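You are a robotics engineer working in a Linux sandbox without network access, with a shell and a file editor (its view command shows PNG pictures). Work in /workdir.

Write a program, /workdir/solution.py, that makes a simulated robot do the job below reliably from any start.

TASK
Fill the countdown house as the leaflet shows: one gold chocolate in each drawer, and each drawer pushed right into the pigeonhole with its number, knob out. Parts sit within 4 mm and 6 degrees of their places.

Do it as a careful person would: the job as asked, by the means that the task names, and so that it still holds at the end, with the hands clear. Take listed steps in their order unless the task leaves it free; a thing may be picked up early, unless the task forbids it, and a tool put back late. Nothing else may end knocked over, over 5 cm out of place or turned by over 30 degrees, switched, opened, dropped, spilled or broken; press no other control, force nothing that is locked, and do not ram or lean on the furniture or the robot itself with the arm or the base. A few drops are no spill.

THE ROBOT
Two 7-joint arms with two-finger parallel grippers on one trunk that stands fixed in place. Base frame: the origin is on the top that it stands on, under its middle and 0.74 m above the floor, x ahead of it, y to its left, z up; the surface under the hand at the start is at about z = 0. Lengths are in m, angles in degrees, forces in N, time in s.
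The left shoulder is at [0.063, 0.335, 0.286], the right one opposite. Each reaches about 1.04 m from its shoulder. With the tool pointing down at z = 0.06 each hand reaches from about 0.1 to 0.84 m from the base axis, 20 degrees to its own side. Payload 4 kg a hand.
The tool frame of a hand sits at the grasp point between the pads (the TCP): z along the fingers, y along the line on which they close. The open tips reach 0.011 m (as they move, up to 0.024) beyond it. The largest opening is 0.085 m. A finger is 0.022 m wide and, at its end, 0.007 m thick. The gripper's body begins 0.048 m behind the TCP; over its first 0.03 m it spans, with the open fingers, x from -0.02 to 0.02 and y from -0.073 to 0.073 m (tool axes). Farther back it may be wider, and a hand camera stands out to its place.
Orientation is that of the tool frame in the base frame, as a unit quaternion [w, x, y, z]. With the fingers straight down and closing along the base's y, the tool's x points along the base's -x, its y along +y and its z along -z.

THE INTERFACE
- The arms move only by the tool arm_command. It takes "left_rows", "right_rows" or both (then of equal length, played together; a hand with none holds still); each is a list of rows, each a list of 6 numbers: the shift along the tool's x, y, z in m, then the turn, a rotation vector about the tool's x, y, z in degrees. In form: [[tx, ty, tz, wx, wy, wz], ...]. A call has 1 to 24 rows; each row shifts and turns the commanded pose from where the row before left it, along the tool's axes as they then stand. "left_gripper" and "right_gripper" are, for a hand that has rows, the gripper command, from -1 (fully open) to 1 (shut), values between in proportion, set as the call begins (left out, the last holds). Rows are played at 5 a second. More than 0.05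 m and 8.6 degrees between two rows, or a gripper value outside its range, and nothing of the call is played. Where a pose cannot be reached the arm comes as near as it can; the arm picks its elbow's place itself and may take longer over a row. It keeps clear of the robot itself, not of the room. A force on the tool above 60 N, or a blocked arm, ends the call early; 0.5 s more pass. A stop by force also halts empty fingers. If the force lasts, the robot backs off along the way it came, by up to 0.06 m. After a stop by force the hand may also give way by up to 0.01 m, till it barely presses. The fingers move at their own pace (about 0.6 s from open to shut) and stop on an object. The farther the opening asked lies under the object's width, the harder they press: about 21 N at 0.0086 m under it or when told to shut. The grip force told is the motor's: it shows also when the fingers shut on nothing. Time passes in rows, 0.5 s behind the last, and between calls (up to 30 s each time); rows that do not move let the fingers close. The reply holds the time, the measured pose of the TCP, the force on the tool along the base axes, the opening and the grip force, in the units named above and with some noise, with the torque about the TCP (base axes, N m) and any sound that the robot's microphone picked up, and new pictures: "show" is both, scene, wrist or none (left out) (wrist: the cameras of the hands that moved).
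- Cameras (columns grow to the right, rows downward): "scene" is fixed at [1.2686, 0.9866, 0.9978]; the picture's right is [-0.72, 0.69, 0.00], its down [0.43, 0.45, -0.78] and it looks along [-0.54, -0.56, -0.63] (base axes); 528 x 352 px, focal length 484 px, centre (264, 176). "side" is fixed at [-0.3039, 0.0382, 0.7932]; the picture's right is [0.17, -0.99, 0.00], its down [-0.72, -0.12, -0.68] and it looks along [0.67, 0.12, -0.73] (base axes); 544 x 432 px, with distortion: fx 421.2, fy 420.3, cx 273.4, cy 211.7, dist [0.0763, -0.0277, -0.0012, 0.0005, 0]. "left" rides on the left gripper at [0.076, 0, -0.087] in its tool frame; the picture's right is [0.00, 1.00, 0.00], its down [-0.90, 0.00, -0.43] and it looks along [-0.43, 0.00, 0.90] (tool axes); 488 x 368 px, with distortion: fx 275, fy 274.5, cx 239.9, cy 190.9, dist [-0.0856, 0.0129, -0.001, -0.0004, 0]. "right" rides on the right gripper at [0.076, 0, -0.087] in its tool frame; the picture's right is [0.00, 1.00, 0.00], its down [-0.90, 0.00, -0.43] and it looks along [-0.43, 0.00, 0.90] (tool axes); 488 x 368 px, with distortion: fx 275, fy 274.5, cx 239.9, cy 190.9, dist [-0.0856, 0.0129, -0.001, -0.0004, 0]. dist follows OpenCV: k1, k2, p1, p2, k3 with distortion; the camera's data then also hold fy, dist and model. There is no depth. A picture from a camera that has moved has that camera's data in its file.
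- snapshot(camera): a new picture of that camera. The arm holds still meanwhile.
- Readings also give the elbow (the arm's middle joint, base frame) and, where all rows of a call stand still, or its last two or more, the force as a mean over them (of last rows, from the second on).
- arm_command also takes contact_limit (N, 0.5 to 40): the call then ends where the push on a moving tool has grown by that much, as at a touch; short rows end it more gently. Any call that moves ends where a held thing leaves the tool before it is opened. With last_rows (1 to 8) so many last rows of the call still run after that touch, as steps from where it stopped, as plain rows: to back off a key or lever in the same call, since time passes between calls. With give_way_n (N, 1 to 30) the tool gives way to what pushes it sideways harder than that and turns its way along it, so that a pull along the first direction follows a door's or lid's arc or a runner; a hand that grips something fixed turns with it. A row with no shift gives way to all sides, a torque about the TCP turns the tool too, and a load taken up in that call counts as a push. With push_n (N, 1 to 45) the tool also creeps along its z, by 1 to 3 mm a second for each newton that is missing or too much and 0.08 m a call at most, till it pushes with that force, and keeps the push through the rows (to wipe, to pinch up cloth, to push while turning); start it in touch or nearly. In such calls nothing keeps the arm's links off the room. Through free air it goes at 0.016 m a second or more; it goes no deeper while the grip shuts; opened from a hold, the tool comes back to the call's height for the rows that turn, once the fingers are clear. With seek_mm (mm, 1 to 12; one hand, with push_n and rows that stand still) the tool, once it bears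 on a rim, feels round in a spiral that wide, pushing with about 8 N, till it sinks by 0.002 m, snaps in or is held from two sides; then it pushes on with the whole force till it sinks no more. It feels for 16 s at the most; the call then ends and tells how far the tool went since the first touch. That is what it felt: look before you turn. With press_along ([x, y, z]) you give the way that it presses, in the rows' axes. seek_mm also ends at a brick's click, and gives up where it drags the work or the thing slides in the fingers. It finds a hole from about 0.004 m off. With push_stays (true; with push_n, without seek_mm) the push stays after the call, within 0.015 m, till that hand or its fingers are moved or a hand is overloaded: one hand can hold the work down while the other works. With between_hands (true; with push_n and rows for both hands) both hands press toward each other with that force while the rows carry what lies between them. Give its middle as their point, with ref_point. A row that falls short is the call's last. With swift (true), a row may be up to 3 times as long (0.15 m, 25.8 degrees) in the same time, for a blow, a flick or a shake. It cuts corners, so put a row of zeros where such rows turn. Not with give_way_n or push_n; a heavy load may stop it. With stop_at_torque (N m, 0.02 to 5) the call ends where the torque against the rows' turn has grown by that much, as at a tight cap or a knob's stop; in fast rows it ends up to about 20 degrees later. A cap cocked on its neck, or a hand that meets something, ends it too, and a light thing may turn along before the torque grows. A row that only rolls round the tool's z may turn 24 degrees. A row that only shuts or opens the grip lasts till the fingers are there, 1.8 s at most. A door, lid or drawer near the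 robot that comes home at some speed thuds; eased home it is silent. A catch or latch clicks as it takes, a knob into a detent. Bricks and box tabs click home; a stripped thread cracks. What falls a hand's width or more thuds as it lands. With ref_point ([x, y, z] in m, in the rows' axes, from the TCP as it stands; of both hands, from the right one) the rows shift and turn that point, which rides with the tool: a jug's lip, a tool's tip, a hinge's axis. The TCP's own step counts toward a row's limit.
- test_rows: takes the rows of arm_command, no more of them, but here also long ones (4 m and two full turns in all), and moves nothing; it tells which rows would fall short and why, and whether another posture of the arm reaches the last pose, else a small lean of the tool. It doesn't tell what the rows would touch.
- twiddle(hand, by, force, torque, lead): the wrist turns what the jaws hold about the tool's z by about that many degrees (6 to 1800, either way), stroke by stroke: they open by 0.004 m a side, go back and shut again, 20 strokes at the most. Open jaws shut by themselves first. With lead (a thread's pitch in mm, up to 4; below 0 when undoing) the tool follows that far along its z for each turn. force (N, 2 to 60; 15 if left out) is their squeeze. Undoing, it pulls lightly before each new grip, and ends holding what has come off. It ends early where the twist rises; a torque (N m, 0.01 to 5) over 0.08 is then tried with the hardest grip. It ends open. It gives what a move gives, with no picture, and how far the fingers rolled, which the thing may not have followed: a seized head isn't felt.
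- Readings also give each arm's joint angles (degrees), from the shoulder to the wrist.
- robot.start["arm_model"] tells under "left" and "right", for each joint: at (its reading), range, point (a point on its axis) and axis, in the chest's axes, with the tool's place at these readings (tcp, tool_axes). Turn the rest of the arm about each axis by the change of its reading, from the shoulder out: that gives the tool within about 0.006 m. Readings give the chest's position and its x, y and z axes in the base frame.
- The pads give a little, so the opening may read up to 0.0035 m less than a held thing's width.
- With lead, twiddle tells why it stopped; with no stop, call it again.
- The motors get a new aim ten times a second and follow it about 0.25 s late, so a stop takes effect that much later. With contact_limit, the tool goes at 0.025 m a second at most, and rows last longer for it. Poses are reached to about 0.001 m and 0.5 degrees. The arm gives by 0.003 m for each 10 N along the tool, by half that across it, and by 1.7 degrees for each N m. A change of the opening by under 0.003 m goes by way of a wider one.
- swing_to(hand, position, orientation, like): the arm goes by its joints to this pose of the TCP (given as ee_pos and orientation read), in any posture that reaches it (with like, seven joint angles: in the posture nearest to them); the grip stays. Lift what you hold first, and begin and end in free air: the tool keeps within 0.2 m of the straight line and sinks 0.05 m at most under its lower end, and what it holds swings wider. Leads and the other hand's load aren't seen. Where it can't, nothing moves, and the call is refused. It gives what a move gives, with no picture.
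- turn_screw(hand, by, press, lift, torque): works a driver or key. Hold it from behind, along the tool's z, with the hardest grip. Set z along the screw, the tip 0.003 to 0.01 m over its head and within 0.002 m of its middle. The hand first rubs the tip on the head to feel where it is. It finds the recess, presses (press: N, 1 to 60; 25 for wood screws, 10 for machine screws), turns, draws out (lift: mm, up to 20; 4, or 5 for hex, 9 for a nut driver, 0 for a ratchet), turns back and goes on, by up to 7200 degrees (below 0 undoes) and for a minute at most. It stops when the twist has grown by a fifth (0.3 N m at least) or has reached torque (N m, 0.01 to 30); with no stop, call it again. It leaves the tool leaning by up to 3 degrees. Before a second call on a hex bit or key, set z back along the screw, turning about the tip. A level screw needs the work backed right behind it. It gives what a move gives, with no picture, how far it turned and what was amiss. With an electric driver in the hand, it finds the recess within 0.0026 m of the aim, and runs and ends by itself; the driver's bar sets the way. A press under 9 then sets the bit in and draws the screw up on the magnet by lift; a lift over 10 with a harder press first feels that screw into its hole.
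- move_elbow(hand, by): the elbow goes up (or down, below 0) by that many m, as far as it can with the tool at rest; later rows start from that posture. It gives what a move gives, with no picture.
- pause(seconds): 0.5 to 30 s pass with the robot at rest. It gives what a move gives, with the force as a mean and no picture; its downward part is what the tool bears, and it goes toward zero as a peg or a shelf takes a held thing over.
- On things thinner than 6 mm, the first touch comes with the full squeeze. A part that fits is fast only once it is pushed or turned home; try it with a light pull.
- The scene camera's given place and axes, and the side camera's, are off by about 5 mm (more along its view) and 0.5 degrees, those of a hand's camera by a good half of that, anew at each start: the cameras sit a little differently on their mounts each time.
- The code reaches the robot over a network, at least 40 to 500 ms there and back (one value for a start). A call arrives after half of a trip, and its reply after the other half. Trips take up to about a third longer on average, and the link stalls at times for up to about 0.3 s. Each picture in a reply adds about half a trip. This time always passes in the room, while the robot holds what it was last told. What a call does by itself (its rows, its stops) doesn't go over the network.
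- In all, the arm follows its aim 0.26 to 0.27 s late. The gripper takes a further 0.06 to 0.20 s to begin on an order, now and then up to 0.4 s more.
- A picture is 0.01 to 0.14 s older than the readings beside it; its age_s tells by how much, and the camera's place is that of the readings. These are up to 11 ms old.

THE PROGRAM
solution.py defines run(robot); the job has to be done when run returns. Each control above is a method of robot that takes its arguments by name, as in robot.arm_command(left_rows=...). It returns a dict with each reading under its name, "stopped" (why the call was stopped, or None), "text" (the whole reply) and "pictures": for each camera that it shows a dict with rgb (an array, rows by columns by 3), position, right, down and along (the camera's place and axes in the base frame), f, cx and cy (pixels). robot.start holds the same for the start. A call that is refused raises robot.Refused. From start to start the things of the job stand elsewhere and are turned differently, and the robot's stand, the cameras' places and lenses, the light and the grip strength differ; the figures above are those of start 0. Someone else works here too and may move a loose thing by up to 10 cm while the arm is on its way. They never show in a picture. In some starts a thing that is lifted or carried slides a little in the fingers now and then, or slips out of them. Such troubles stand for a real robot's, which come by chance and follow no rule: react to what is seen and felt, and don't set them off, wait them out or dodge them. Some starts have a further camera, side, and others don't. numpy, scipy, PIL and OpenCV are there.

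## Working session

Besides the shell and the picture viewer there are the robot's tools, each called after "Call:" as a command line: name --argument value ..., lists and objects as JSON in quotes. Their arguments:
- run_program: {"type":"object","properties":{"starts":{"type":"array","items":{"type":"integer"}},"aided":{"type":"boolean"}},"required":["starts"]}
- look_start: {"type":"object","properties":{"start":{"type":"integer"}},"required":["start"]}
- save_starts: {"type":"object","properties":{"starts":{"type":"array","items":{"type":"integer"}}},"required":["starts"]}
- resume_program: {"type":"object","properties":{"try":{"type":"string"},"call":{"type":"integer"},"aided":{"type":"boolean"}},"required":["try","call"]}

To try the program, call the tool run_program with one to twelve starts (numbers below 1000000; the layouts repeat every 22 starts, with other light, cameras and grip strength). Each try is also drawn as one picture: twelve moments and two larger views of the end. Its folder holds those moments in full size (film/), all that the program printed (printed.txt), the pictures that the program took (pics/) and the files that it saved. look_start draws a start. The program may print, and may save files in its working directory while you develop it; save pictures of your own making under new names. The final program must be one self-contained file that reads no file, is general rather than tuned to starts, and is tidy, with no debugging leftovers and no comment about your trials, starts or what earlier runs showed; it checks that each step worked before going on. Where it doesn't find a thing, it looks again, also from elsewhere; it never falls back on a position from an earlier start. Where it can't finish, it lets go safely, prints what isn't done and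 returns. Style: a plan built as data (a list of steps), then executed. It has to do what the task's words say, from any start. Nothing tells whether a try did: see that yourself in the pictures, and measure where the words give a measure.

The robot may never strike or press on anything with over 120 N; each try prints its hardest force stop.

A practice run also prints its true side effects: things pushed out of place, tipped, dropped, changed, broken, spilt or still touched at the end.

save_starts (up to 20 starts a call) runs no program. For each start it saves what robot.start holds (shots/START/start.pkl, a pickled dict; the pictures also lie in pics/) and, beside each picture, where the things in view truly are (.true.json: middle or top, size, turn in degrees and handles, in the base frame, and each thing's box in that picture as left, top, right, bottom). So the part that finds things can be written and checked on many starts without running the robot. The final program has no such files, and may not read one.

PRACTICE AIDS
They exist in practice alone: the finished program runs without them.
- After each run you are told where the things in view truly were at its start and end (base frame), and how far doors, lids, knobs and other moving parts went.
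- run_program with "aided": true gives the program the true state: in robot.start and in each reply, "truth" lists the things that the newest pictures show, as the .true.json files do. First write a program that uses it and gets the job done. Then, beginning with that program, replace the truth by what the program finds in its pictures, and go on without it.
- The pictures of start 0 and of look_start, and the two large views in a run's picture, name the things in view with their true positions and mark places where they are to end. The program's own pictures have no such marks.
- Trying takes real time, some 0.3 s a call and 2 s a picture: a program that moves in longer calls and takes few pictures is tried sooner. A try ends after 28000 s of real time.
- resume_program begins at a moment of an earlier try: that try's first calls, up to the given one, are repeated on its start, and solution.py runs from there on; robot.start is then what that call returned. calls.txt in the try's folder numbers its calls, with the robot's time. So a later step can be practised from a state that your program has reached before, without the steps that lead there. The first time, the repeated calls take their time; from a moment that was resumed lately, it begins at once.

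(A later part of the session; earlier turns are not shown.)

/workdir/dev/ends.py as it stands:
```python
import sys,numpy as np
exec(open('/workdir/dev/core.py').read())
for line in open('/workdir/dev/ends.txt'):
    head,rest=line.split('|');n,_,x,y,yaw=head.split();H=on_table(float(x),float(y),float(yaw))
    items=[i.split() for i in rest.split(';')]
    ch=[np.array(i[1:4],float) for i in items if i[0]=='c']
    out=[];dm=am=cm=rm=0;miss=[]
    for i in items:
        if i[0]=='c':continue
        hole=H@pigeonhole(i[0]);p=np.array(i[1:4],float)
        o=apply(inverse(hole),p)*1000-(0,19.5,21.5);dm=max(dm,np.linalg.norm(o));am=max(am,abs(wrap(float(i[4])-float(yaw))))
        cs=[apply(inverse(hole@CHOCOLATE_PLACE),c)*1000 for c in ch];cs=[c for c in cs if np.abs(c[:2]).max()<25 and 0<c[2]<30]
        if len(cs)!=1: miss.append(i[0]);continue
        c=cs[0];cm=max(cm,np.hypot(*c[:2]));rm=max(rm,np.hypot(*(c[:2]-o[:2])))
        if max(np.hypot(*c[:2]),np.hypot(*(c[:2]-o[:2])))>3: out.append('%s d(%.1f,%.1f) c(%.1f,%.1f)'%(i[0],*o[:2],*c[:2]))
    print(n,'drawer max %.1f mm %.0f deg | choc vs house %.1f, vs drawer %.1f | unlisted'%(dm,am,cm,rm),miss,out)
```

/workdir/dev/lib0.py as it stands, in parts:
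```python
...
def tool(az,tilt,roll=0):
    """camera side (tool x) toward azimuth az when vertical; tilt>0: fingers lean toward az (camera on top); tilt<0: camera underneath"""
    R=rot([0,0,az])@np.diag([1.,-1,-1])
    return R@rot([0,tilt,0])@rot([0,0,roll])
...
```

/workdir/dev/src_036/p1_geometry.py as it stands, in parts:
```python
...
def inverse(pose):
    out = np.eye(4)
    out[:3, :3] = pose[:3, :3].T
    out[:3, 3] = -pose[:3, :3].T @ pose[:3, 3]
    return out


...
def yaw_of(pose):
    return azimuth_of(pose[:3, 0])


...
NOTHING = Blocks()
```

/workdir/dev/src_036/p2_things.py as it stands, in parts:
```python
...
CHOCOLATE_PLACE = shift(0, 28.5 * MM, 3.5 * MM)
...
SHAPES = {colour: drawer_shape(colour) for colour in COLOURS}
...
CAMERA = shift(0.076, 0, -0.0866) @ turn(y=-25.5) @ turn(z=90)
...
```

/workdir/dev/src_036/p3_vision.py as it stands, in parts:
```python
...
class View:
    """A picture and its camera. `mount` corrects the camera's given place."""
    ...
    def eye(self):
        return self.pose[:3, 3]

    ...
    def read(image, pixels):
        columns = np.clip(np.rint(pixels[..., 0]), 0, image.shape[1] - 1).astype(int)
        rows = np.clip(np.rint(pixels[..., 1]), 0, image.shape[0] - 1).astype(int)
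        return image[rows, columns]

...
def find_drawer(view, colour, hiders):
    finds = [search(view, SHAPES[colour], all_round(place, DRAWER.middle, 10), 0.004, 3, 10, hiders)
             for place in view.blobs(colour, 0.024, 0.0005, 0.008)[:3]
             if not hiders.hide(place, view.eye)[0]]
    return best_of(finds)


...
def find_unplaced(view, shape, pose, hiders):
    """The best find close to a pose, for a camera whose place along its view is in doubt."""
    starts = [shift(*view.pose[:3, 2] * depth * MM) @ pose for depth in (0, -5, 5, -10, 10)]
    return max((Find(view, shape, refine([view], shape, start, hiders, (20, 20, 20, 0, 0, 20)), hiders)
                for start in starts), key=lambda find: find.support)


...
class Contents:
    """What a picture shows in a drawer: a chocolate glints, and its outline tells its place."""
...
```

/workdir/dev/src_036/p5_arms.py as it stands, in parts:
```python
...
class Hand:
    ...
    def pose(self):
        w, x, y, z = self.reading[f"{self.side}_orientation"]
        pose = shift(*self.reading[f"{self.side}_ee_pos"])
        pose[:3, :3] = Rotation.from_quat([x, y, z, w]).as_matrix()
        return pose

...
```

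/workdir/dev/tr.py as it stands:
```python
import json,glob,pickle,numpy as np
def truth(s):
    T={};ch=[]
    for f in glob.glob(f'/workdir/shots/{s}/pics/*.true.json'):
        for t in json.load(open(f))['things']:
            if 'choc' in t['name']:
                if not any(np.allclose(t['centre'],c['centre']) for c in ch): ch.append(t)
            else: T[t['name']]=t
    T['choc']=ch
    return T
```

```bash
cd /workdir && export OMP_NUM_THREADS=1 && cat >> dev/ends.txt <<'EOF'
451 H .235 -.214 109 | red .292 -.286 .107 109; c .283 -.29 .101; orange .274 -.232 .107 109; c .247 -.178 .101; yellow .256 -.177 .107 109; c .264 -.234 .051; green .236 -.122 .107 109; c .226 -.124 .051; teal .292 -.287 .057 109; c .265 -.234 .101; blue .274 -.232 .057 109; c .227 -.125 .101; purple .255 -.177 .057 109; c .271 -.296 .051; pink .236 -.122 .057 109
452 H .228 -.126 149 | red .318 -.143 .107 149; c .162 -.07 .051; orange .269 -.114 .107 149; c .263 -.12 .101; yellow .219 -.084 .107 149; c .263 -.121 .051; green .17 -.055 .107 149; c .216 -.092 .051; teal .319 -.144 .057 149; c .314 -.151 .101; blue .269 -.114 .057 149; c .312 -.15 .051; purple .219 -.084 .057 149; c .166 -.062 .101; pink .17 -.054 .057 149
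453 H .244 .042 69 | red .242 -.05 .107 69; c .234 -.046 .101; orange .263 .004 .107 69; c .256 .008 .101; yellow .284 .058 .107 69; c .297 .116 .101; green .305 .112 .107 69; c .234 -.046 .051; teal .242 -.05 .057 69; c .274 .061 .101; blue .263 .004 .057 69; c .254 .008 .051; purple .284 .057 .057 69; c .275 .061 .051; pink .305 .112 .057 69
454 H .251 -.123 124 | red .324 -.178 .107 124; c .284 -.133 .101; orange .293 -.13 .107 124; c .22 -.038 .101; yellow .26 -.082 .107 124; c .318 -.183 .051; green .228 -.034 .107 124; c .253 -.088 .051; teal .325 -.178 .057 124; c .317 -.183 .101; blue .293 -.131 .057 124; c .253 -.087 .101; purple .26 -.081 .057 124; c .221 -.038 .051; pink .228 -.034 .057 123
455 H .212 -.129 152 | red .304 -.142 .107 152; c .3 -.151 .101; orange .252 -.115 .107 153; c .196 -.095 .101; yellow .202 -.088 .107 152; c .248 -.123 .051; green .15 -.061 .107 152; teal .304 -.143 .057 152; c .249 -.124 .101; blue .253 -.115 .057 152; c .301 -.151 .051; purple .202 -.088 .057 152; c .198 -.096 .051; pink .149 -.061 .057 152; c .144 -.068 .051
456 H .363 .083 -173 | red .447 .124 .107 -173; c .446 .114 .101; orange .389 .117 .107 -173; c .392 .108 .101; yellow .332 .11 .107 -173; c .274 .096 .051; green .274 .104 .107 -173; c .333 .101 .051; teal .447 .124 .057 -173; c .334 .101 .101; blue .389 .117 .057 -173; c .277 .096 .101; purple .33 .11 .057 -173; c .391 .108 .051; pink .273 .103 .057 -173
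457 H .265 -.183 139 | red .35 -.217 .107 139; c .344 -.224 .101; orange .308 -.18 .107 139; c .302 -.186 .101; yellow .264 -.141 .107 139; c .214 -.11 .101; green .22 -.103 .107 139; c .303 -.187 .051; teal .352 -.218 .057 139; c .257 -.147 .101; blue .308 -.179 .057 139; c .213 -.108 .051; purple .264 -.141 .057 139; c .344 -.225 .051; pink .22 -.102 .057 138
458 H .268 -.166 133 | red .35 -.209 .107 132; c .342 -.214 .101; orange .311 -.166 .107 133; c .263 -.127 .101; yellow .271 -.123 .107 133; c .225 -.086 .101; green .232 -.08 .107 133; c .265 -.128 .051; teal .349 -.208 .057 132; c .303 -.173 .101; blue .31 -.165 .057 132; c .225 -.086 .051; purple .271 -.123 .057 132; c .342 -.214 .051; pink .232 -.08 .057 132
459 H .229 -.112 121 | red .3 -.17 .107 121; c .263 -.124 .101; orange .271 -.121 .107 121; c .203 -.026 .101; yellow .241 -.071 .107 121; c .263 -.125 .051; green .211 -.022 .107 121; c .203 -.027 .051; teal .301 -.17 .057 122; c .292 -.174 .101; blue .271 -.12 .057 121; c .233 -.075 .101; purple .24 -.071 .057 121; c .293 -.174 .051; pink .211 -.022 .057 121
460 H .253 -.126 148 | red .344 -.146 .107 148; c .339 -.153 .101; orange .295 -.115 .107 148; yellow .246 -.085 .107 148; green .196 -.053 .107 148; c .191 -.061 .051; teal .343 -.146 .057 148; c .289 -.122 .101; blue .295 -.115 .057 148; purple .245 -.084 .057 148; pink .197 -.054 .057 148
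461 H .228 -.151 142 | red .316 -.179 .107 142; c .264 -.152 .101; orange .271 -.144 .107 142; c .174 -.081 .101; yellow .224 -.108 .107 142; c .266 -.151 .051; green .179 -.073 .107 142; c .173 -.079 .051; teal .316 -.18 .057 142; c .311 -.185 .101; blue .27 -.144 .057 142; c .219 -.117 .101; purple .224 -.108 .057 142; c .31 -.186 .051; pink .179 -.073 .057 142
EOF
python dev/ends.py | tail -11; for s in 451 452 455; do ls runs/036_start$s/pics | grep png | tr '\n' ' ' | cut -c1-1500; echo; done; cat dev/debug.py; cat dev/mont.py
```

```text
451 drawer max 1.3 mm 0 deg | choc vs house 14.8, vs drawer 13.9 | unlisted ['purple'] ['teal d(-0.6,0.9) c(-2.3,14.7)']
452 drawer max 1.4 mm 0 deg | choc vs house 8.1, vs drawer 8.9 | unlisted ['yellow'] ['pink d(-0.2,-0.8) c(-1.6,8.0)']
453 drawer max 1.3 mm 0 deg | choc vs house 2.1, vs drawer 1.6 | unlisted ['pink'] []
454 drawer max 1.5 mm 1 deg | choc vs house 2.3, vs drawer 2.5 | unlisted ['blue'] []
455 drawer max 1.2 mm 1 deg | choc vs house 1.9, vs drawer 2.0 | unlisted ['green'] []
456 drawer max 1.7 mm 0 deg | choc vs house 3.5, vs drawer 2.4 | unlisted ['teal'] ['green d(-1.2,-0.7) c(-3.2,-1.4)']
457 drawer max 1.7 mm 1 deg | choc vs house 2.3, vs drawer 2.1 | unlisted ['purple'] []
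458 drawer max 1.5 mm 1 deg | choc vs house 3.1, vs drawer 2.6 | unlisted ['blue'] ['yellow d(0.4,-0.5) c(2.9,-0.9)']
459 drawer max 1.1 mm 1 deg | choc vs house 1.5, vs drawer 1.7 | unlisted ['purple'] []
460 drawer max 1.5 mm 0 deg | choc vs house 0.8, vs drawer 1.4 | unlisted ['yellow', 'green', 'teal', 'blue', 'purple'] []
461 drawer max 1.3 mm 0 deg | choc vs house 2.4, vs drawer 2.0 | unlisted ['purple'] []
000_left.png 000_right.png 000_scene.png 000_side.png 005_scene.png 006_side.png 012_right.png 018_right.png 023_right.png 029_right.png 035_right.png 041_right.png 049_left.png 054_left.png 059_left.png 064_left.png 069_left.png 074_right.png 078_right.png 083_right.png 089_right.png 094_right.png 098_right.png 108_right.png 113_right.png 117_right.png 120_right.png 122_right.png 129_right.png 132_right.png 137_right.png 142_right.png 146_right.png 152_right.png 157_right.png 161_right.png 170_right.png 175_right.png 179_right.png 181_right.png 183_right.png 191_right.png 193_right.png 198_right.png 203_right.png 208_right.png 213_right.png 218_right.png 222_right.png 230_right.png 236_left.png 241_left.png 243_left.png 250_left.png 256_right.png 261_right.png 264_right.png 270_right.png 275_right.png 279_right.png 284_right.png 292_right.png 296_right.png 301_right.png 303_right.png 310_right.png 312_right.png 317_right.png 322_right.png 326_right.png 331_right.png 335_right.png 340_right.png 348_right.png 350_right.png 357_right.png 362_right.png 369_right.png 372_right.png 376_right.png 380_right.png 384_right.png 386_right.png 394_right.png 396_right.png 403_right.png 405_right.png 412_right.png 414_right.png 422_right.png 424_right.png 431_right.png 433_right.png 440_right.png 442_right.png 449_right.png 452_right.png 459_right.png 461_right.png 468_right.png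 470_right.png 475_right.png 477_right.png 482_right.png 484_right.png 492_right.png 494_right.png 501_right.png 

000_left.png 000_right.png 000_scene.png 000_side.png 005_scene.png 006_side.png 012_right.png 018_right.png 024_right.png 029_right.png 034_right.png 040_right.png 048_left.png 053_left.png 058_left.png 063_left.png 068_left.png 073_left.png 078_right.png 082_right.png 088_right.png 093_right.png 098_right.png 103_right.png 108_right.png 111_right.png 114_right.png 119_right.png 125_right.png 129_right.png 134_right.png 143_right.png 149_left.png 154_left.png 157_left.png 163_left.png 165_left.png 169_left.png 173_left.png 179_left.png 185_left.png 187_left.png 191_right.png 194_right.png 199_right.png 203_right.png 209_left.png 215_left.png 217_left.png 224_left.png 230_right.png 234_right.png 239_right.png 244_right.png 248_right.png 256_right.png 258_right.png 266_right.png 271_left.png 276_left.png 278_left.png 285_left.png 291_right.png 296_right.png 301_right.png 306_right.png 310_right.png 318_right.png 320_right.png 327_right.png 332_right.png 337_right.png 339_right.png 346_right.png 348_right.png 354_right.png 358_right.png 364_right.png 369_right.png 373_right.png 377_right.png 385_right.png 390_right.png 395_right.png 397_right.png 404_right.png 406_right.png 411_right.png 416_right.png 420_right.png 428_right.png 433_left.png 438_left.png 440_left.png 447_left.png 452_right.png 456_right.png 461_right.png 466_right.png 470_right.png 478_right.png 484_left.png 488_left.png 490_left.png 497_left.png 502_right.png 506_right.png 512_right.png 516_right.png 520_right

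000_left.png 000_right.png 000_scene.png 000_side.png 006_scene.png 007_side.png 013_right.png 019_right.png 025_right.png 030_right.png 035_right.png 041_right.png 049_left.png 054_left.png 059_left.png 064_left.png 069_left.png 074_left.png 079_right.png 083_right.png 088_right.png 093_right.png 099_right.png 103_right.png 112_right.png 119_left.png 123_left.png 125_left.png 133_left.png 139_right.png 144_right.png 149_right.png 154_right.png 158_right.png 167_right.png 173_left.png 177_left.png 182_left.png 185_left.png 188_left.png 192_left.png 197_left.png 202_left.png 204_left.png 207_right.png 211_right.png 215_right.png 220_right.png 222_right.png 229_right.png 235_left.png 239_left.png 241_left.png 243_left.png 251_left.png 256_right.png 261_right.png 266_right.png 270_right.png 275_right.png 283_right.png 289_left.png 293_left.png 295_left.png 302_left.png 308_right.png 313_right.png 318_right.png 323_right.png 327_right.png 335_right.png 337_right.png 344_right.png 347_right.png 354_right.png 356_right.png 363_right.png 365_right.png 372_right.png 374_right.png 382_right.png 384_right.png 391_right.png 393_right.png 400_right.png 402_right.png 410_right.png 412_right.png 417_right.png 419_right.png 426_right.png 428_right.png 435_right.png 437_right.png 445_right.png 450_left.png 455_left.png 457_left.png 460_left.png 463_left.png 465_left.png 468_left.png 471_left.png 478_left.png 480_left.png 483_left.png 488_left.png 491_left.png 498_left.png 502_left.png 506_le



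# ---- development logging
import pickle as _pk, time as _tm
np.set_printoptions(suppress=True, linewidth=200, precision=1)
_N = [0]
def _six(a, b):
    return np.r_[(inverse(a) @ b)[:3, 3] * 1000, turn_between(a, b)]
def _log(*a):
    with open('log.txt', 'a') as f: print(*a, file=f)
def _plain(w):
    d = {k: dict(v) if isinstance(v, dict) else v for k, v in w.__dict__.items() if k != 'numbers'}
    d['filled'] = {k: dict(v.__dict__) for k, v in d['filled'].items()}
    return d
_oldview = Hand.view
def _view(self):
    r = self.robot.snapshot(camera=self.side); self.reading.update(r); p = r["pictures"][self.side]
    d = dict(p); d.update(cam=self.side, mount=self.mount, opening=self.opening, tool=self.pose, truth=r.get('truth'),
                          world=_plain(_W[0]) if _W else None,
                          last={k: v for k, v in self.reading.items() if k not in ('pictures', 'arm_model', 'text')})
    _pk.dump(d, open(f'p{_N[0]:03d}.pkl', 'wb')); _log('  view', _N[0], self.side); _N[0] += 1
    _T[:] = r.get('truth') or []
    return View(p, np.eye(4) if self.mount is None else self.mount, self.opening)
Hand.view = _view
_W = []; _T = []; _C = [0]
_oldinit = World.__init__
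def _init(self):
    _oldinit(self); _W[:] = [self]
World.__init__ = _init
_oldcall = Hand.call
def _call(self, control, **a):
    try:
        return _oldcall(self, control, **a)
    finally:
        r = self.reading
        _log(f"    {r['time_s']:.1f}s cpu {_tm.process_time():.0f}", self.side, 'swing' if 'like' in a else len(a[self.side + '_rows']), self.pose[:3, 3] * 1000, self.posture.round(),
             (self.posture - a['like']).round() if 'like' in a else '', 'open %.1f %.0fN' % (self.opening * 1000, r[self.side + '_grip_force']), r[self.side + '_force'], (r['stopped'] or '')[:90], [l for l in r.get('text', '').split('\n') if 'sound' in l or 'heard' in l] or '')
Hand.call = _call
_oldglide = Hand.glide
def _glide(self, poses, *a, **k):
    r = _oldglide(self, poses, *a, **k)
    with open('log.txt', 'a') as f: print('          err', _six(poses[-1], self.pose), k.get('touch', ''), file=f)
    return r
Hand.glide = _glide
def _true_offset(colour):
    d = [t for t in _T if t['name'].startswith(colour) and 'drawer' in t['name']]
    if not d: return None
    T = on_table(*d[0]['centre'][:2], d[0]['yaw']) @ shift(y=-.0195, z=d[0]['centre'][2] - 0.021)
    o = [(apply(inverse(T), t['centre']) * 1000 - (0, 28.5, 0), t['tilt']) for t in _T if 'choc' in t['name']]
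    return [x for x in o if np.abs(x[0][:2]).max() < 20]
import sys,cv2,numpy as np
def mont(ims,cols,scale=1):
    h=max(i.shape[0] for i in ims);w=max(i.shape[1] for i in ims)
    rows=(len(ims)+cols-1)//cols
    M=np.zeros((rows*h,cols*w,3),np.uint8)
    for k,i in enumerate(ims):
        M[k//cols*h:k//cols*h+i.shape[0],k%cols*w:k%cols*w+i.shape[1]]=i
    if scale!=1: M=cv2.resize(M,None,fx=scale,fy=scale,interpolation=cv2.INTER_CUBIC if scale>1 else cv2.INTER_AREA)
    return M
if __name__=='__main__':
    out,cols,sc=sys.argv[1],int(sys.argv[2]),float(sys.argv[3])
    cv2.imwrite(out,mont([cv2.imread(f) for f in sys.argv[4:]],cols,sc))
```

View /workdir/runs/036_start451/film.png

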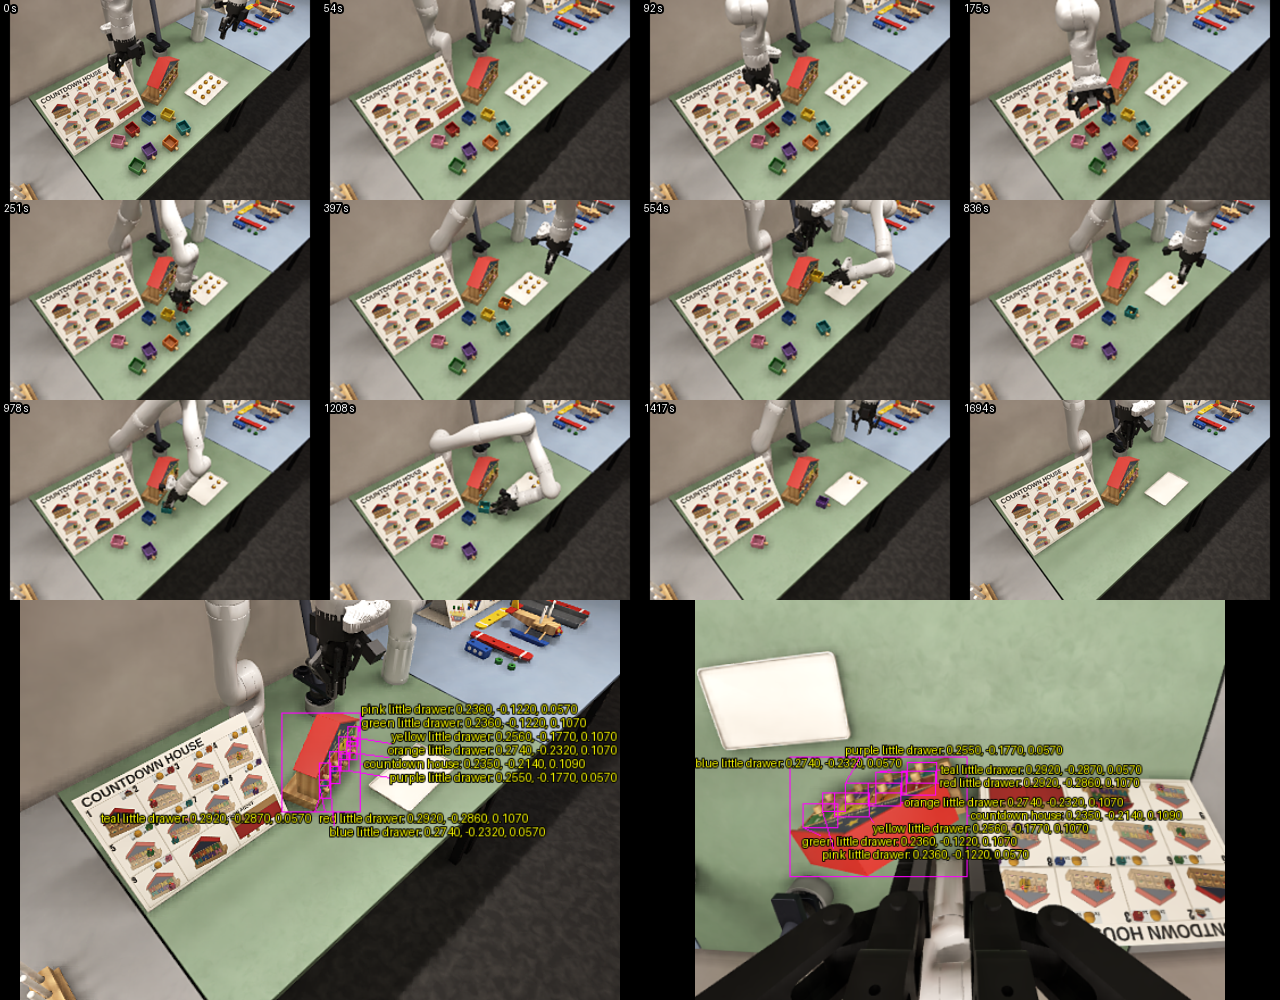

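```bash
cd /workdir && P=runs/036_start451/pics; python dev/mont.py dev/a.png 4 0.8 $P/{372,380,384,386,394,396,403,405,412,414,422,424}_right.png; ls runs/036_start452/pics | grep png | tail -48 | tr '\n' ' '; P=runs/036_start455/pics; python dev/mont.py dev/c.png 4 0.8 $P/{327,335,337,344,347,354,356,363,365,372,374,382}_right.png; cat runs/036_start451/pics/386_right.json
```

```text
538_left.png 540_left.png 547_left.png 551_left.png 555_left.png 560_left.png 565_right.png 570_right.png 575_right.png 580_right.png 584_right.png 592_right.png 594_right.png 601_right.png 605_right.png 614_left.png 617_left.png 620_left.png 624_left.png 628_left.png 633_right.png 641_right.png 643_right.png 650_right.png 652_right.png 659_right.png 661_right.png 668_right.png 670_right.png 677_right.png 679_right.png 686_right.png 689_right.png 696_right.png 698_right.png 705_right.png 707_right.png 714_right.png 716_right.png 723_right.png 725_right.png 732_right.png 738_left.png 742_left.png 744_left.png 746_left.png 753_left.png 757_left.png {"position": [0.4024, -0.2899, 0.1977], "right": [-0.6014, 0.799, 0.0025], "down": [0.7989, 0.6013, -0.0099], "along": [-0.0094, -0.004, -0.9999], "f": 275.0, "cx": 239.9, "cy": 190.9, "fy": 274.5, "dist": [-0.0856, 0.0129, -0.001, -0.0004, 0], "model": "radial", "age_s": 0.046}
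```

View /workdir/dev/a.png

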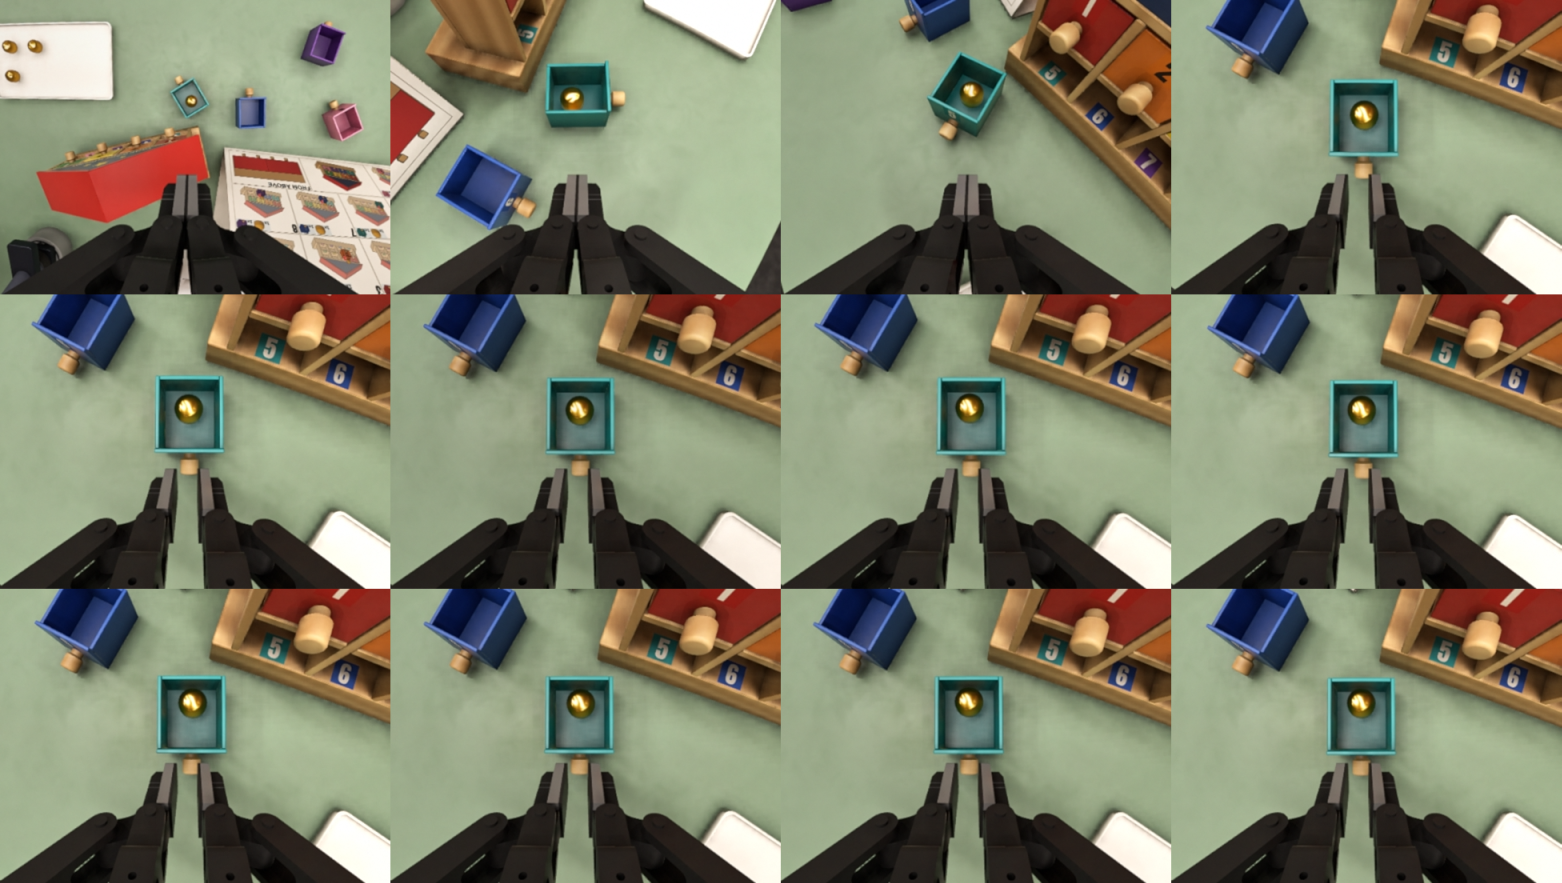

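View /workdir/dev/c.png

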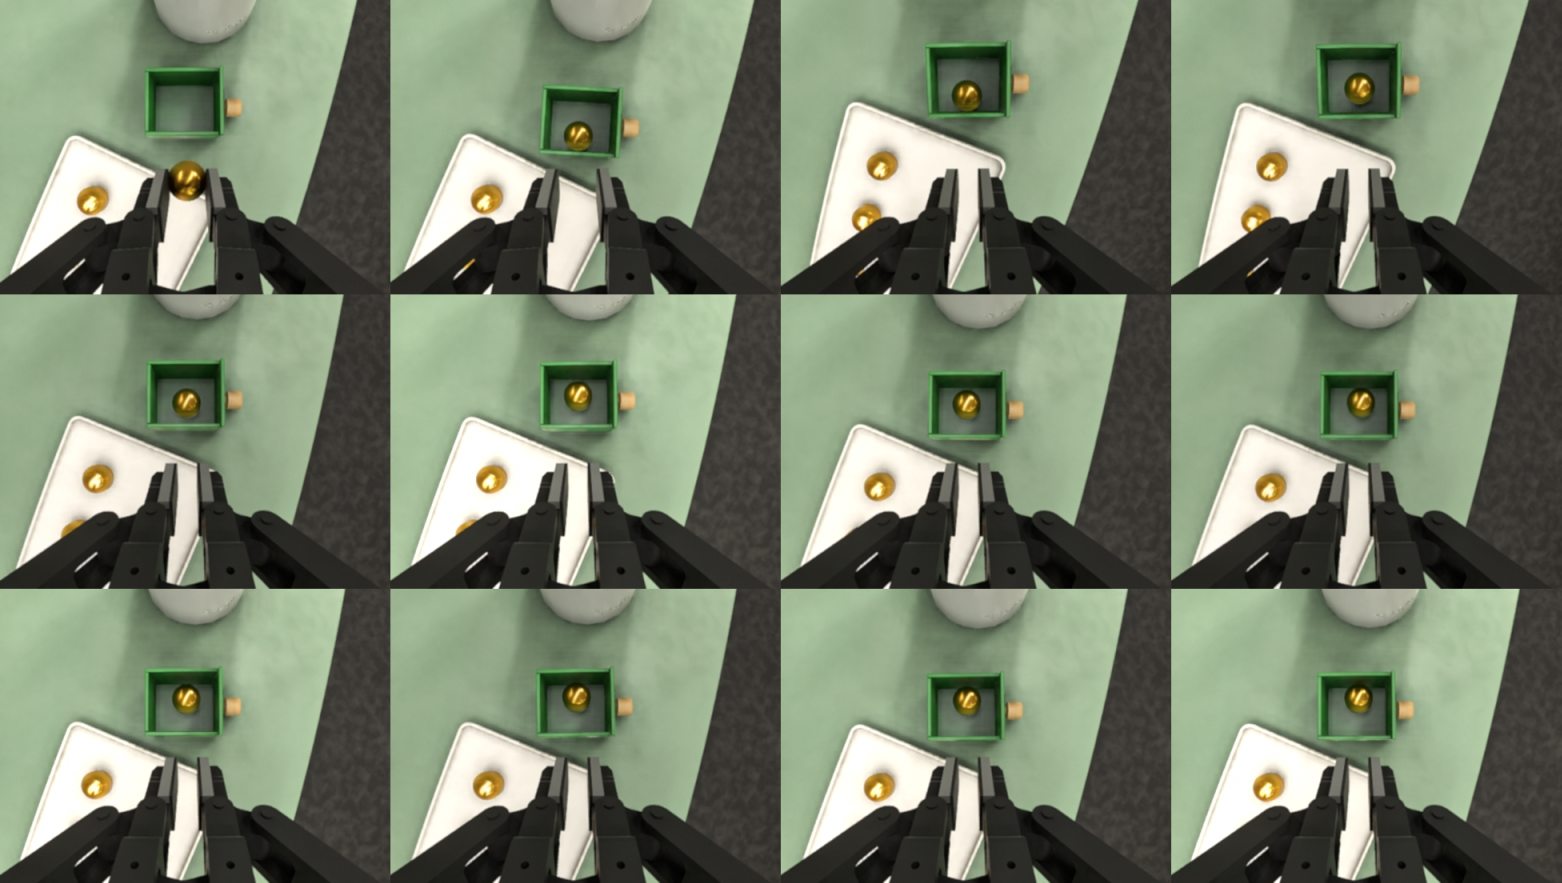

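```bash
cd /workdir && export OMP_NUM_THREADS=1 && cat > dev/t61.py <<'EOF'
exec(open('/workdir/dev/core.py').read())
import glob,json
from PIL import Image
np.set_printoptions(precision=1,suppress=True)
def seq(run,colour,lo,hi):
    print(run,colour);last=None
    for f in sorted(glob.glob(f'/workdir/runs/{run}/pics/*.png')):
        n=int(f.split('/')[-1][:3])
        if not lo<=n<=hi: continue
        p=json.load(open(f[:-3]+'json'));p['rgb']=np.array(Image.open(f).convert('RGB'))
        v=View(p,np.eye(4),0.012);fd=find_drawer(v,colour,NOTHING)
        if fd is None: print(n,'none');continue
        fd=find_unplaced(v,SHAPES[colour],fd.pose,NOTHING)
        c=Contents(v,fd.pose);tool=v.pose@inverse(CAMERA)
        print(n,f.split('_')[-1][:-4],'drawer',fd.pose[:2,3]*1000,'%.0f'%yaw_of(fd.pose),c.full,(c.pose-CHOCOLATE_PLACE)[:2,3]*1000,'tool z',(fd.pose[:3,:3].T@tool[:3,2]).round(2).tolist(),'tool x',(fd.pose[:3,:3].T@tool[:3,0]).round(1).tolist())
seq(*eval(sys.argv[1]))
EOF
(python dev/t61.py "'036_start452','pink',601,735" > dev/o1.txt &  python dev/t61.py "'036_start455','green',335,450" > dev/o2.txt; wait); cat dev/o1.txt dev/o2.txt; python dev/t61.py "'036_start451','teal',384,425"; P=runs/036_start452/pics; python dev/mont.py dev/b.png 4 0.8 $P/{620,628}_left.png $P/{633,641,643,650,652,659,661,668,670,732}_right.png
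```

```text
036_start452 pink
601 right drawer [132.3 122.1] 146 True [0.  0.5] tool z [0.24, 0.0, -0.97] tool x [1.0, 0.0, 0.2]
605 right drawer [137.2 122.5] 147 True [-0.5  0.5] tool z [-0.0, 0.57, -0.82] tool x [-0.0, 0.8, 0.6]
614 left drawer [142.9 109. ] 134 True [0.5 7.5] tool z [-0.0, 0.0, -1.0] tool x [-1.0, 0.3, 0.0]
617 left drawer [143.3 108. ] 134 True [0.2 7.2] tool z [-0.18, 0.1, -0.98] tool x [-0.8, 0.5, 0.2]
620 left drawer [142.6 108.8] 134 True [-0.3  7.7] tool z [0.22, -0.13, -0.97] tool x [-0.8, 0.5, -0.3]
624 left drawer [139.2 111.2] 134 True [0.  7.5] tool z [0.07, -0.05, -1.0] tool x [0.8, -0.6, 0.1]
628 left drawer [138.4 108.6] 134 True [-0.5  7.5] tool z [0.53, 0.3, -0.79] tool x [0.7, 0.4, 0.6]
633 right drawer [144.8 107.3] 134 True [-0.  8.] tool z [0.0, 0.24, -0.97] tool x [-0.0, 1.0, 0.2]
641 right drawer [144.8 107.4] 134 True [-0.7  8.7] tool z [-0.0, 0.24, -0.97] tool x [-0.0, 1.0, 0.2]
643 right drawer [144.9 107.3] 134 True [-0.7  8.7] tool z [-0.0, 0.24, -0.97] tool x [-0.0, 1.0, 0.2]
650 right drawer [144.7 107.3] 134 True [-1.  9.] tool z [-0.0, 0.24, -0.97] tool x [-0.0, 1.0, 0.2]
652 right drawer [145.  107.3] 134 True [-1.   8.5] tool z [-0.0, 0.24, -0.97] tool x [-0.0, 1.0, 0.2]
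659 right drawer [144.9 107.4] 134 True [0.  8.5] tool z [-0.0, 0.24, -0.97] tool x [-0.0, 1.0, 0.2]
661 right drawer [144.8 107.5] 134 True [0.  8.5] tool z [-0.0, 0.24, -0.97] tool x [-0.0, 1.0, 0.2]
668 right drawer [144.7 107.5] 134 True [-0.  9.] tool z [-0.0, 0.24, -0.97] tool x [0.0, 1.0, 0.2]
670 right drawer [144.7 107.5] 134 True [-0.  9.] tool z [0.01, 0.24, -0.97] tool x [-0.0, 1.0, 0.2]
677 right drawer [144.7 107.7] 134 True [-0.  9.] tool z [-0.0, 0.24, -0.97] tool x [-0.0, 1.0, 0.2]
679 right drawer [144.6 107.2] 134 True [-0.  9.] tool z [0.0, 0.24, -0.97] tool x [0.0, 1.0, 0.2]
686 right drawer [144.8 107.3] 134 True [0.  9.5] tool z [0.0, 0.24, -0.97] tool x [0.0, 1.0, 0.2]
689 right drawer [144.7 107.5] 134 True [0.  9.5] tool z [0.0, 0.24, -0.97] tool x [0.0, 1.0, 0.2]
696 right drawer [144.7 107.2] 134 True [-1.5 10. ] tool z [0.0, 0.25, -0.97] tool x [-0.0, 1.0, 0.2]
698 right drawer [144.7 107. ] 134 True [-1.5 10. ] tool z [-0.0, 0.24, -0.97] tool x [-0.0, 1.0, 0.2]
705 right drawer [144.7 107.3] 134 True [0.5 9. ] tool z [0.01, 0.24, -0.97] tool x [-0.0, 1.0, 0.2]
707 right drawer [144.5 107.4] 134 True [0. 9.] tool z [-0.0, 0.24, -0.97] tool x [0.0, 1.0, 0.2]
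714 right drawer [144.7 107.1] 134 True [-1.   9.5] tool z [0.0, 0.24, -0.97] tool x [-0.0, 1.0, 0.2]
716 right drawer [144.6 107.3] 134 True [-1.   9.5] tool z [0.0, 0.24, -0.97] tool x [-0.0, 1.0, 0.2]
723 right drawer [144.7 107.1] 134 True [0.5 9. ] tool z [-0.0, 0.25, -0.97] tool x [-0.0, 1.0, 0.2]
725 right drawer [144.7 107. ] 134 True [0.5 9. ] tool z [0.0, 0.24, -0.97] tool x [-0.0, 1.0, 0.2]
732 right drawer [144.7 107.4] 134 True [-1.5  9. ] tool z [0.0, 0.24, -0.97] tool x [-0.0, 1.0, 0.2]
036_start455 green
335 right drawer [172.3 280.9] 149 True [-9.   1.5] tool z [0.44, 0.04, -0.9] tool x [0.9, 0.1, 0.4]
337 right drawer [172.2 281.1] 150 True [-9.   1.5] tool z [0.24, -0.0, -0.97] tool x [1.0, -0.0, 0.2]
344 right drawer [172. 281.] 150 True [-2.5 -0.5] tool z [0.24, -0.01, -0.97] tool x [1.0, -0.0, 0.2]
347 right drawer [171.6 281.4] 149 True [-2.5  0. ] tool z [0.43, -0.0, -0.9] tool x [0.9, 0.0, 0.4]
354 right drawer [171.6 281.5] 150 True [4.7 0.7] tool z [0.43, -0.0, -0.9] tool x [0.9, -0.0, 0.4]
356 right drawer [170.8 280. ] 150 True [ 6.5 -0.5] tool z [0.44, 0.0, -0.9] tool x [0.9, 0.0, 0.4]
363 right drawer [170.8 280.4] 149 True [ 8. -3.] tool z [0.44, -0.0, -0.9] tool x [0.9, 0.0, 0.4]
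365 right drawer [171.8 281.3] 150 True [ 6.5 -1.5] tool z [0.44, 0.0, -0.9] tool x [0.9, -0.0, 0.4]
372 right drawer [171.9 281. ] 150 True [ 9.  -0.5] tool z [0.44, -0.01, -0.9] tool x [0.9, -0.0, 0.4]
374 right drawer [171.7 281.1] 150 True [ 9.  -0.5] tool z [0.44, -0.01, -0.9] tool x [0.9, -0.0, 0.4]
382 right drawer [171.8 281.1] 151 True [10.  -1.5] tool z [0.44, -0.0, -0.9] tool x [0.9, -0.0, 0.4]
384 right drawer [171.7 281. ] 151 True [10.  -1.5] tool z [0.44, -0.0, -0.9] tool x [0.9, -0.0, 0.4]
391 right drawer [171.6 281. ] 150 True [10. -0.] tool z [0.44, -0.0, -0.9] tool x [0.9, -0.0, 0.4]
393 right drawer [171.7 281.1] 150 True [10.  0.] tool z [0.44, -0.01, -0.9] tool x [0.9, -0.0, 0.4]
400 right drawer [170.7 282.2] 150 True [10. -1.] tool z [0.44, -0.0, -0.9] tool x [0.9, -0.0, 0.4]
402 right drawer [171.1 282.1] 150 True [10. -1.] tool z [0.44, -0.01, -0.9] tool x [0.9, -0.0, 0.4]
410 right drawer [169.9 280.9] 149 True [ 9.7 -1.3] tool z [0.44, 0.0, -0.9] tool x [0.9, -0.0, 0.4]
412 right drawer [170.8 282. ] 150 True [10. -0.] tool z [0.44, 0.0, -0.9] tool x [0.9, -0.0, 0.4]
417 right drawer [169.9 280.9] 149 True [ 9.6 -1.2] tool z [0.44, -0.0, -0.9] tool x [0.9, 0.0, 0.4]
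419 right drawer [170.9 282.1] 150 True [10. -0.] tool z [0.43, -0.0, -0.9] tool x [0.9, -0.0, 0.4]
426 right drawer [170.6 282.8] 150 True [10. -1.] tool z [0.44, -0.0, -0.9] tool x [0.9, -0.0, 0.4]
428 right drawer [170.7 282.6] 149 True [10.  -0.5] tool z [0.44, 0.0, -0.9] tool x [0.9, 0.0, 0.4]
435 right drawer [170.2 282.6] 150 True [10.   0.5] tool z [0.44, 0.0, -0.9] tool x [0.9, -0.0, 0.4]
437 right drawer [170.4 282.7] 150 True [10.   0.5] tool z [0.44, 0.0, -0.9] tool x [0.9, 0.0, 0.4]
445 right drawer [169.9 283.4] 150 True [10.  -1.5] tool z [0.44, -0.0, -0.9] tool x [0.9, 0.0, 0.4]
450 left drawer [174.  282.8] 149 True [ 8.3 -6.7] tool z [0.11, 0.82, -0.56] tool x [-0.2, 0.6, 0.8]
036_start451 teal
384 right drawer [ 403.5 -288.7] 127 True [1.  5.5] tool z [-0.3, 0.54, -0.79] tool x [-0.4, 0.7, 0.6]
386 right drawer [ 402.5 -289.3] 127 True [0.5 6. ] tool z [-0.0, 0.44, -0.9] tool x [-0.0, 0.9, 0.4]
394 right drawer [ 402.5 -289.5] 127 True [-0.5  8. ] tool z [0.0, 0.44, -0.9] tool x [-0.0, 0.9, 0.4]
396 right drawer [ 402.5 -289.3] 127 True [-1.  8.] tool z [0.0, 0.44, -0.9] tool x [-0.0, 0.9, 0.4]
403 right drawer [ 402.9 -289.9] 127 True [-1.5 10. ] tool z [-0.0, 0.44, -0.9] tool x [-0.0, 0.9, 0.4]
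405 right drawer [ 403.  -289.7] 127 True [-1.5 10. ] tool z [-0.0, 0.44, -0.9] tool x [-0.0, 0.9, 0.4]
412 right drawer [ 403.2 -290.2] 127 True [ 1. 12.] tool z [-0.0, 0.44, -0.9] tool x [0.0, 0.9, 0.4]
414 right drawer [ 403.3 -290.3] 127 True [ 1. 12.] tool z [-0.0, 0.44, -0.9] tool x [-0.0, 0.9, 0.4]
422 right drawer [ 403.  -290.9] 127 True [ 0. 13.] tool z [0.0, 0.44, -0.9] tool x [0.0, 0.9, 0.4]
424 right drawer [ 402.8 -290.8] 127 True [-0. 13.] tool z [0.0, 0.44, -0.9] tool x [0.0, 0.9, 0.4]
```

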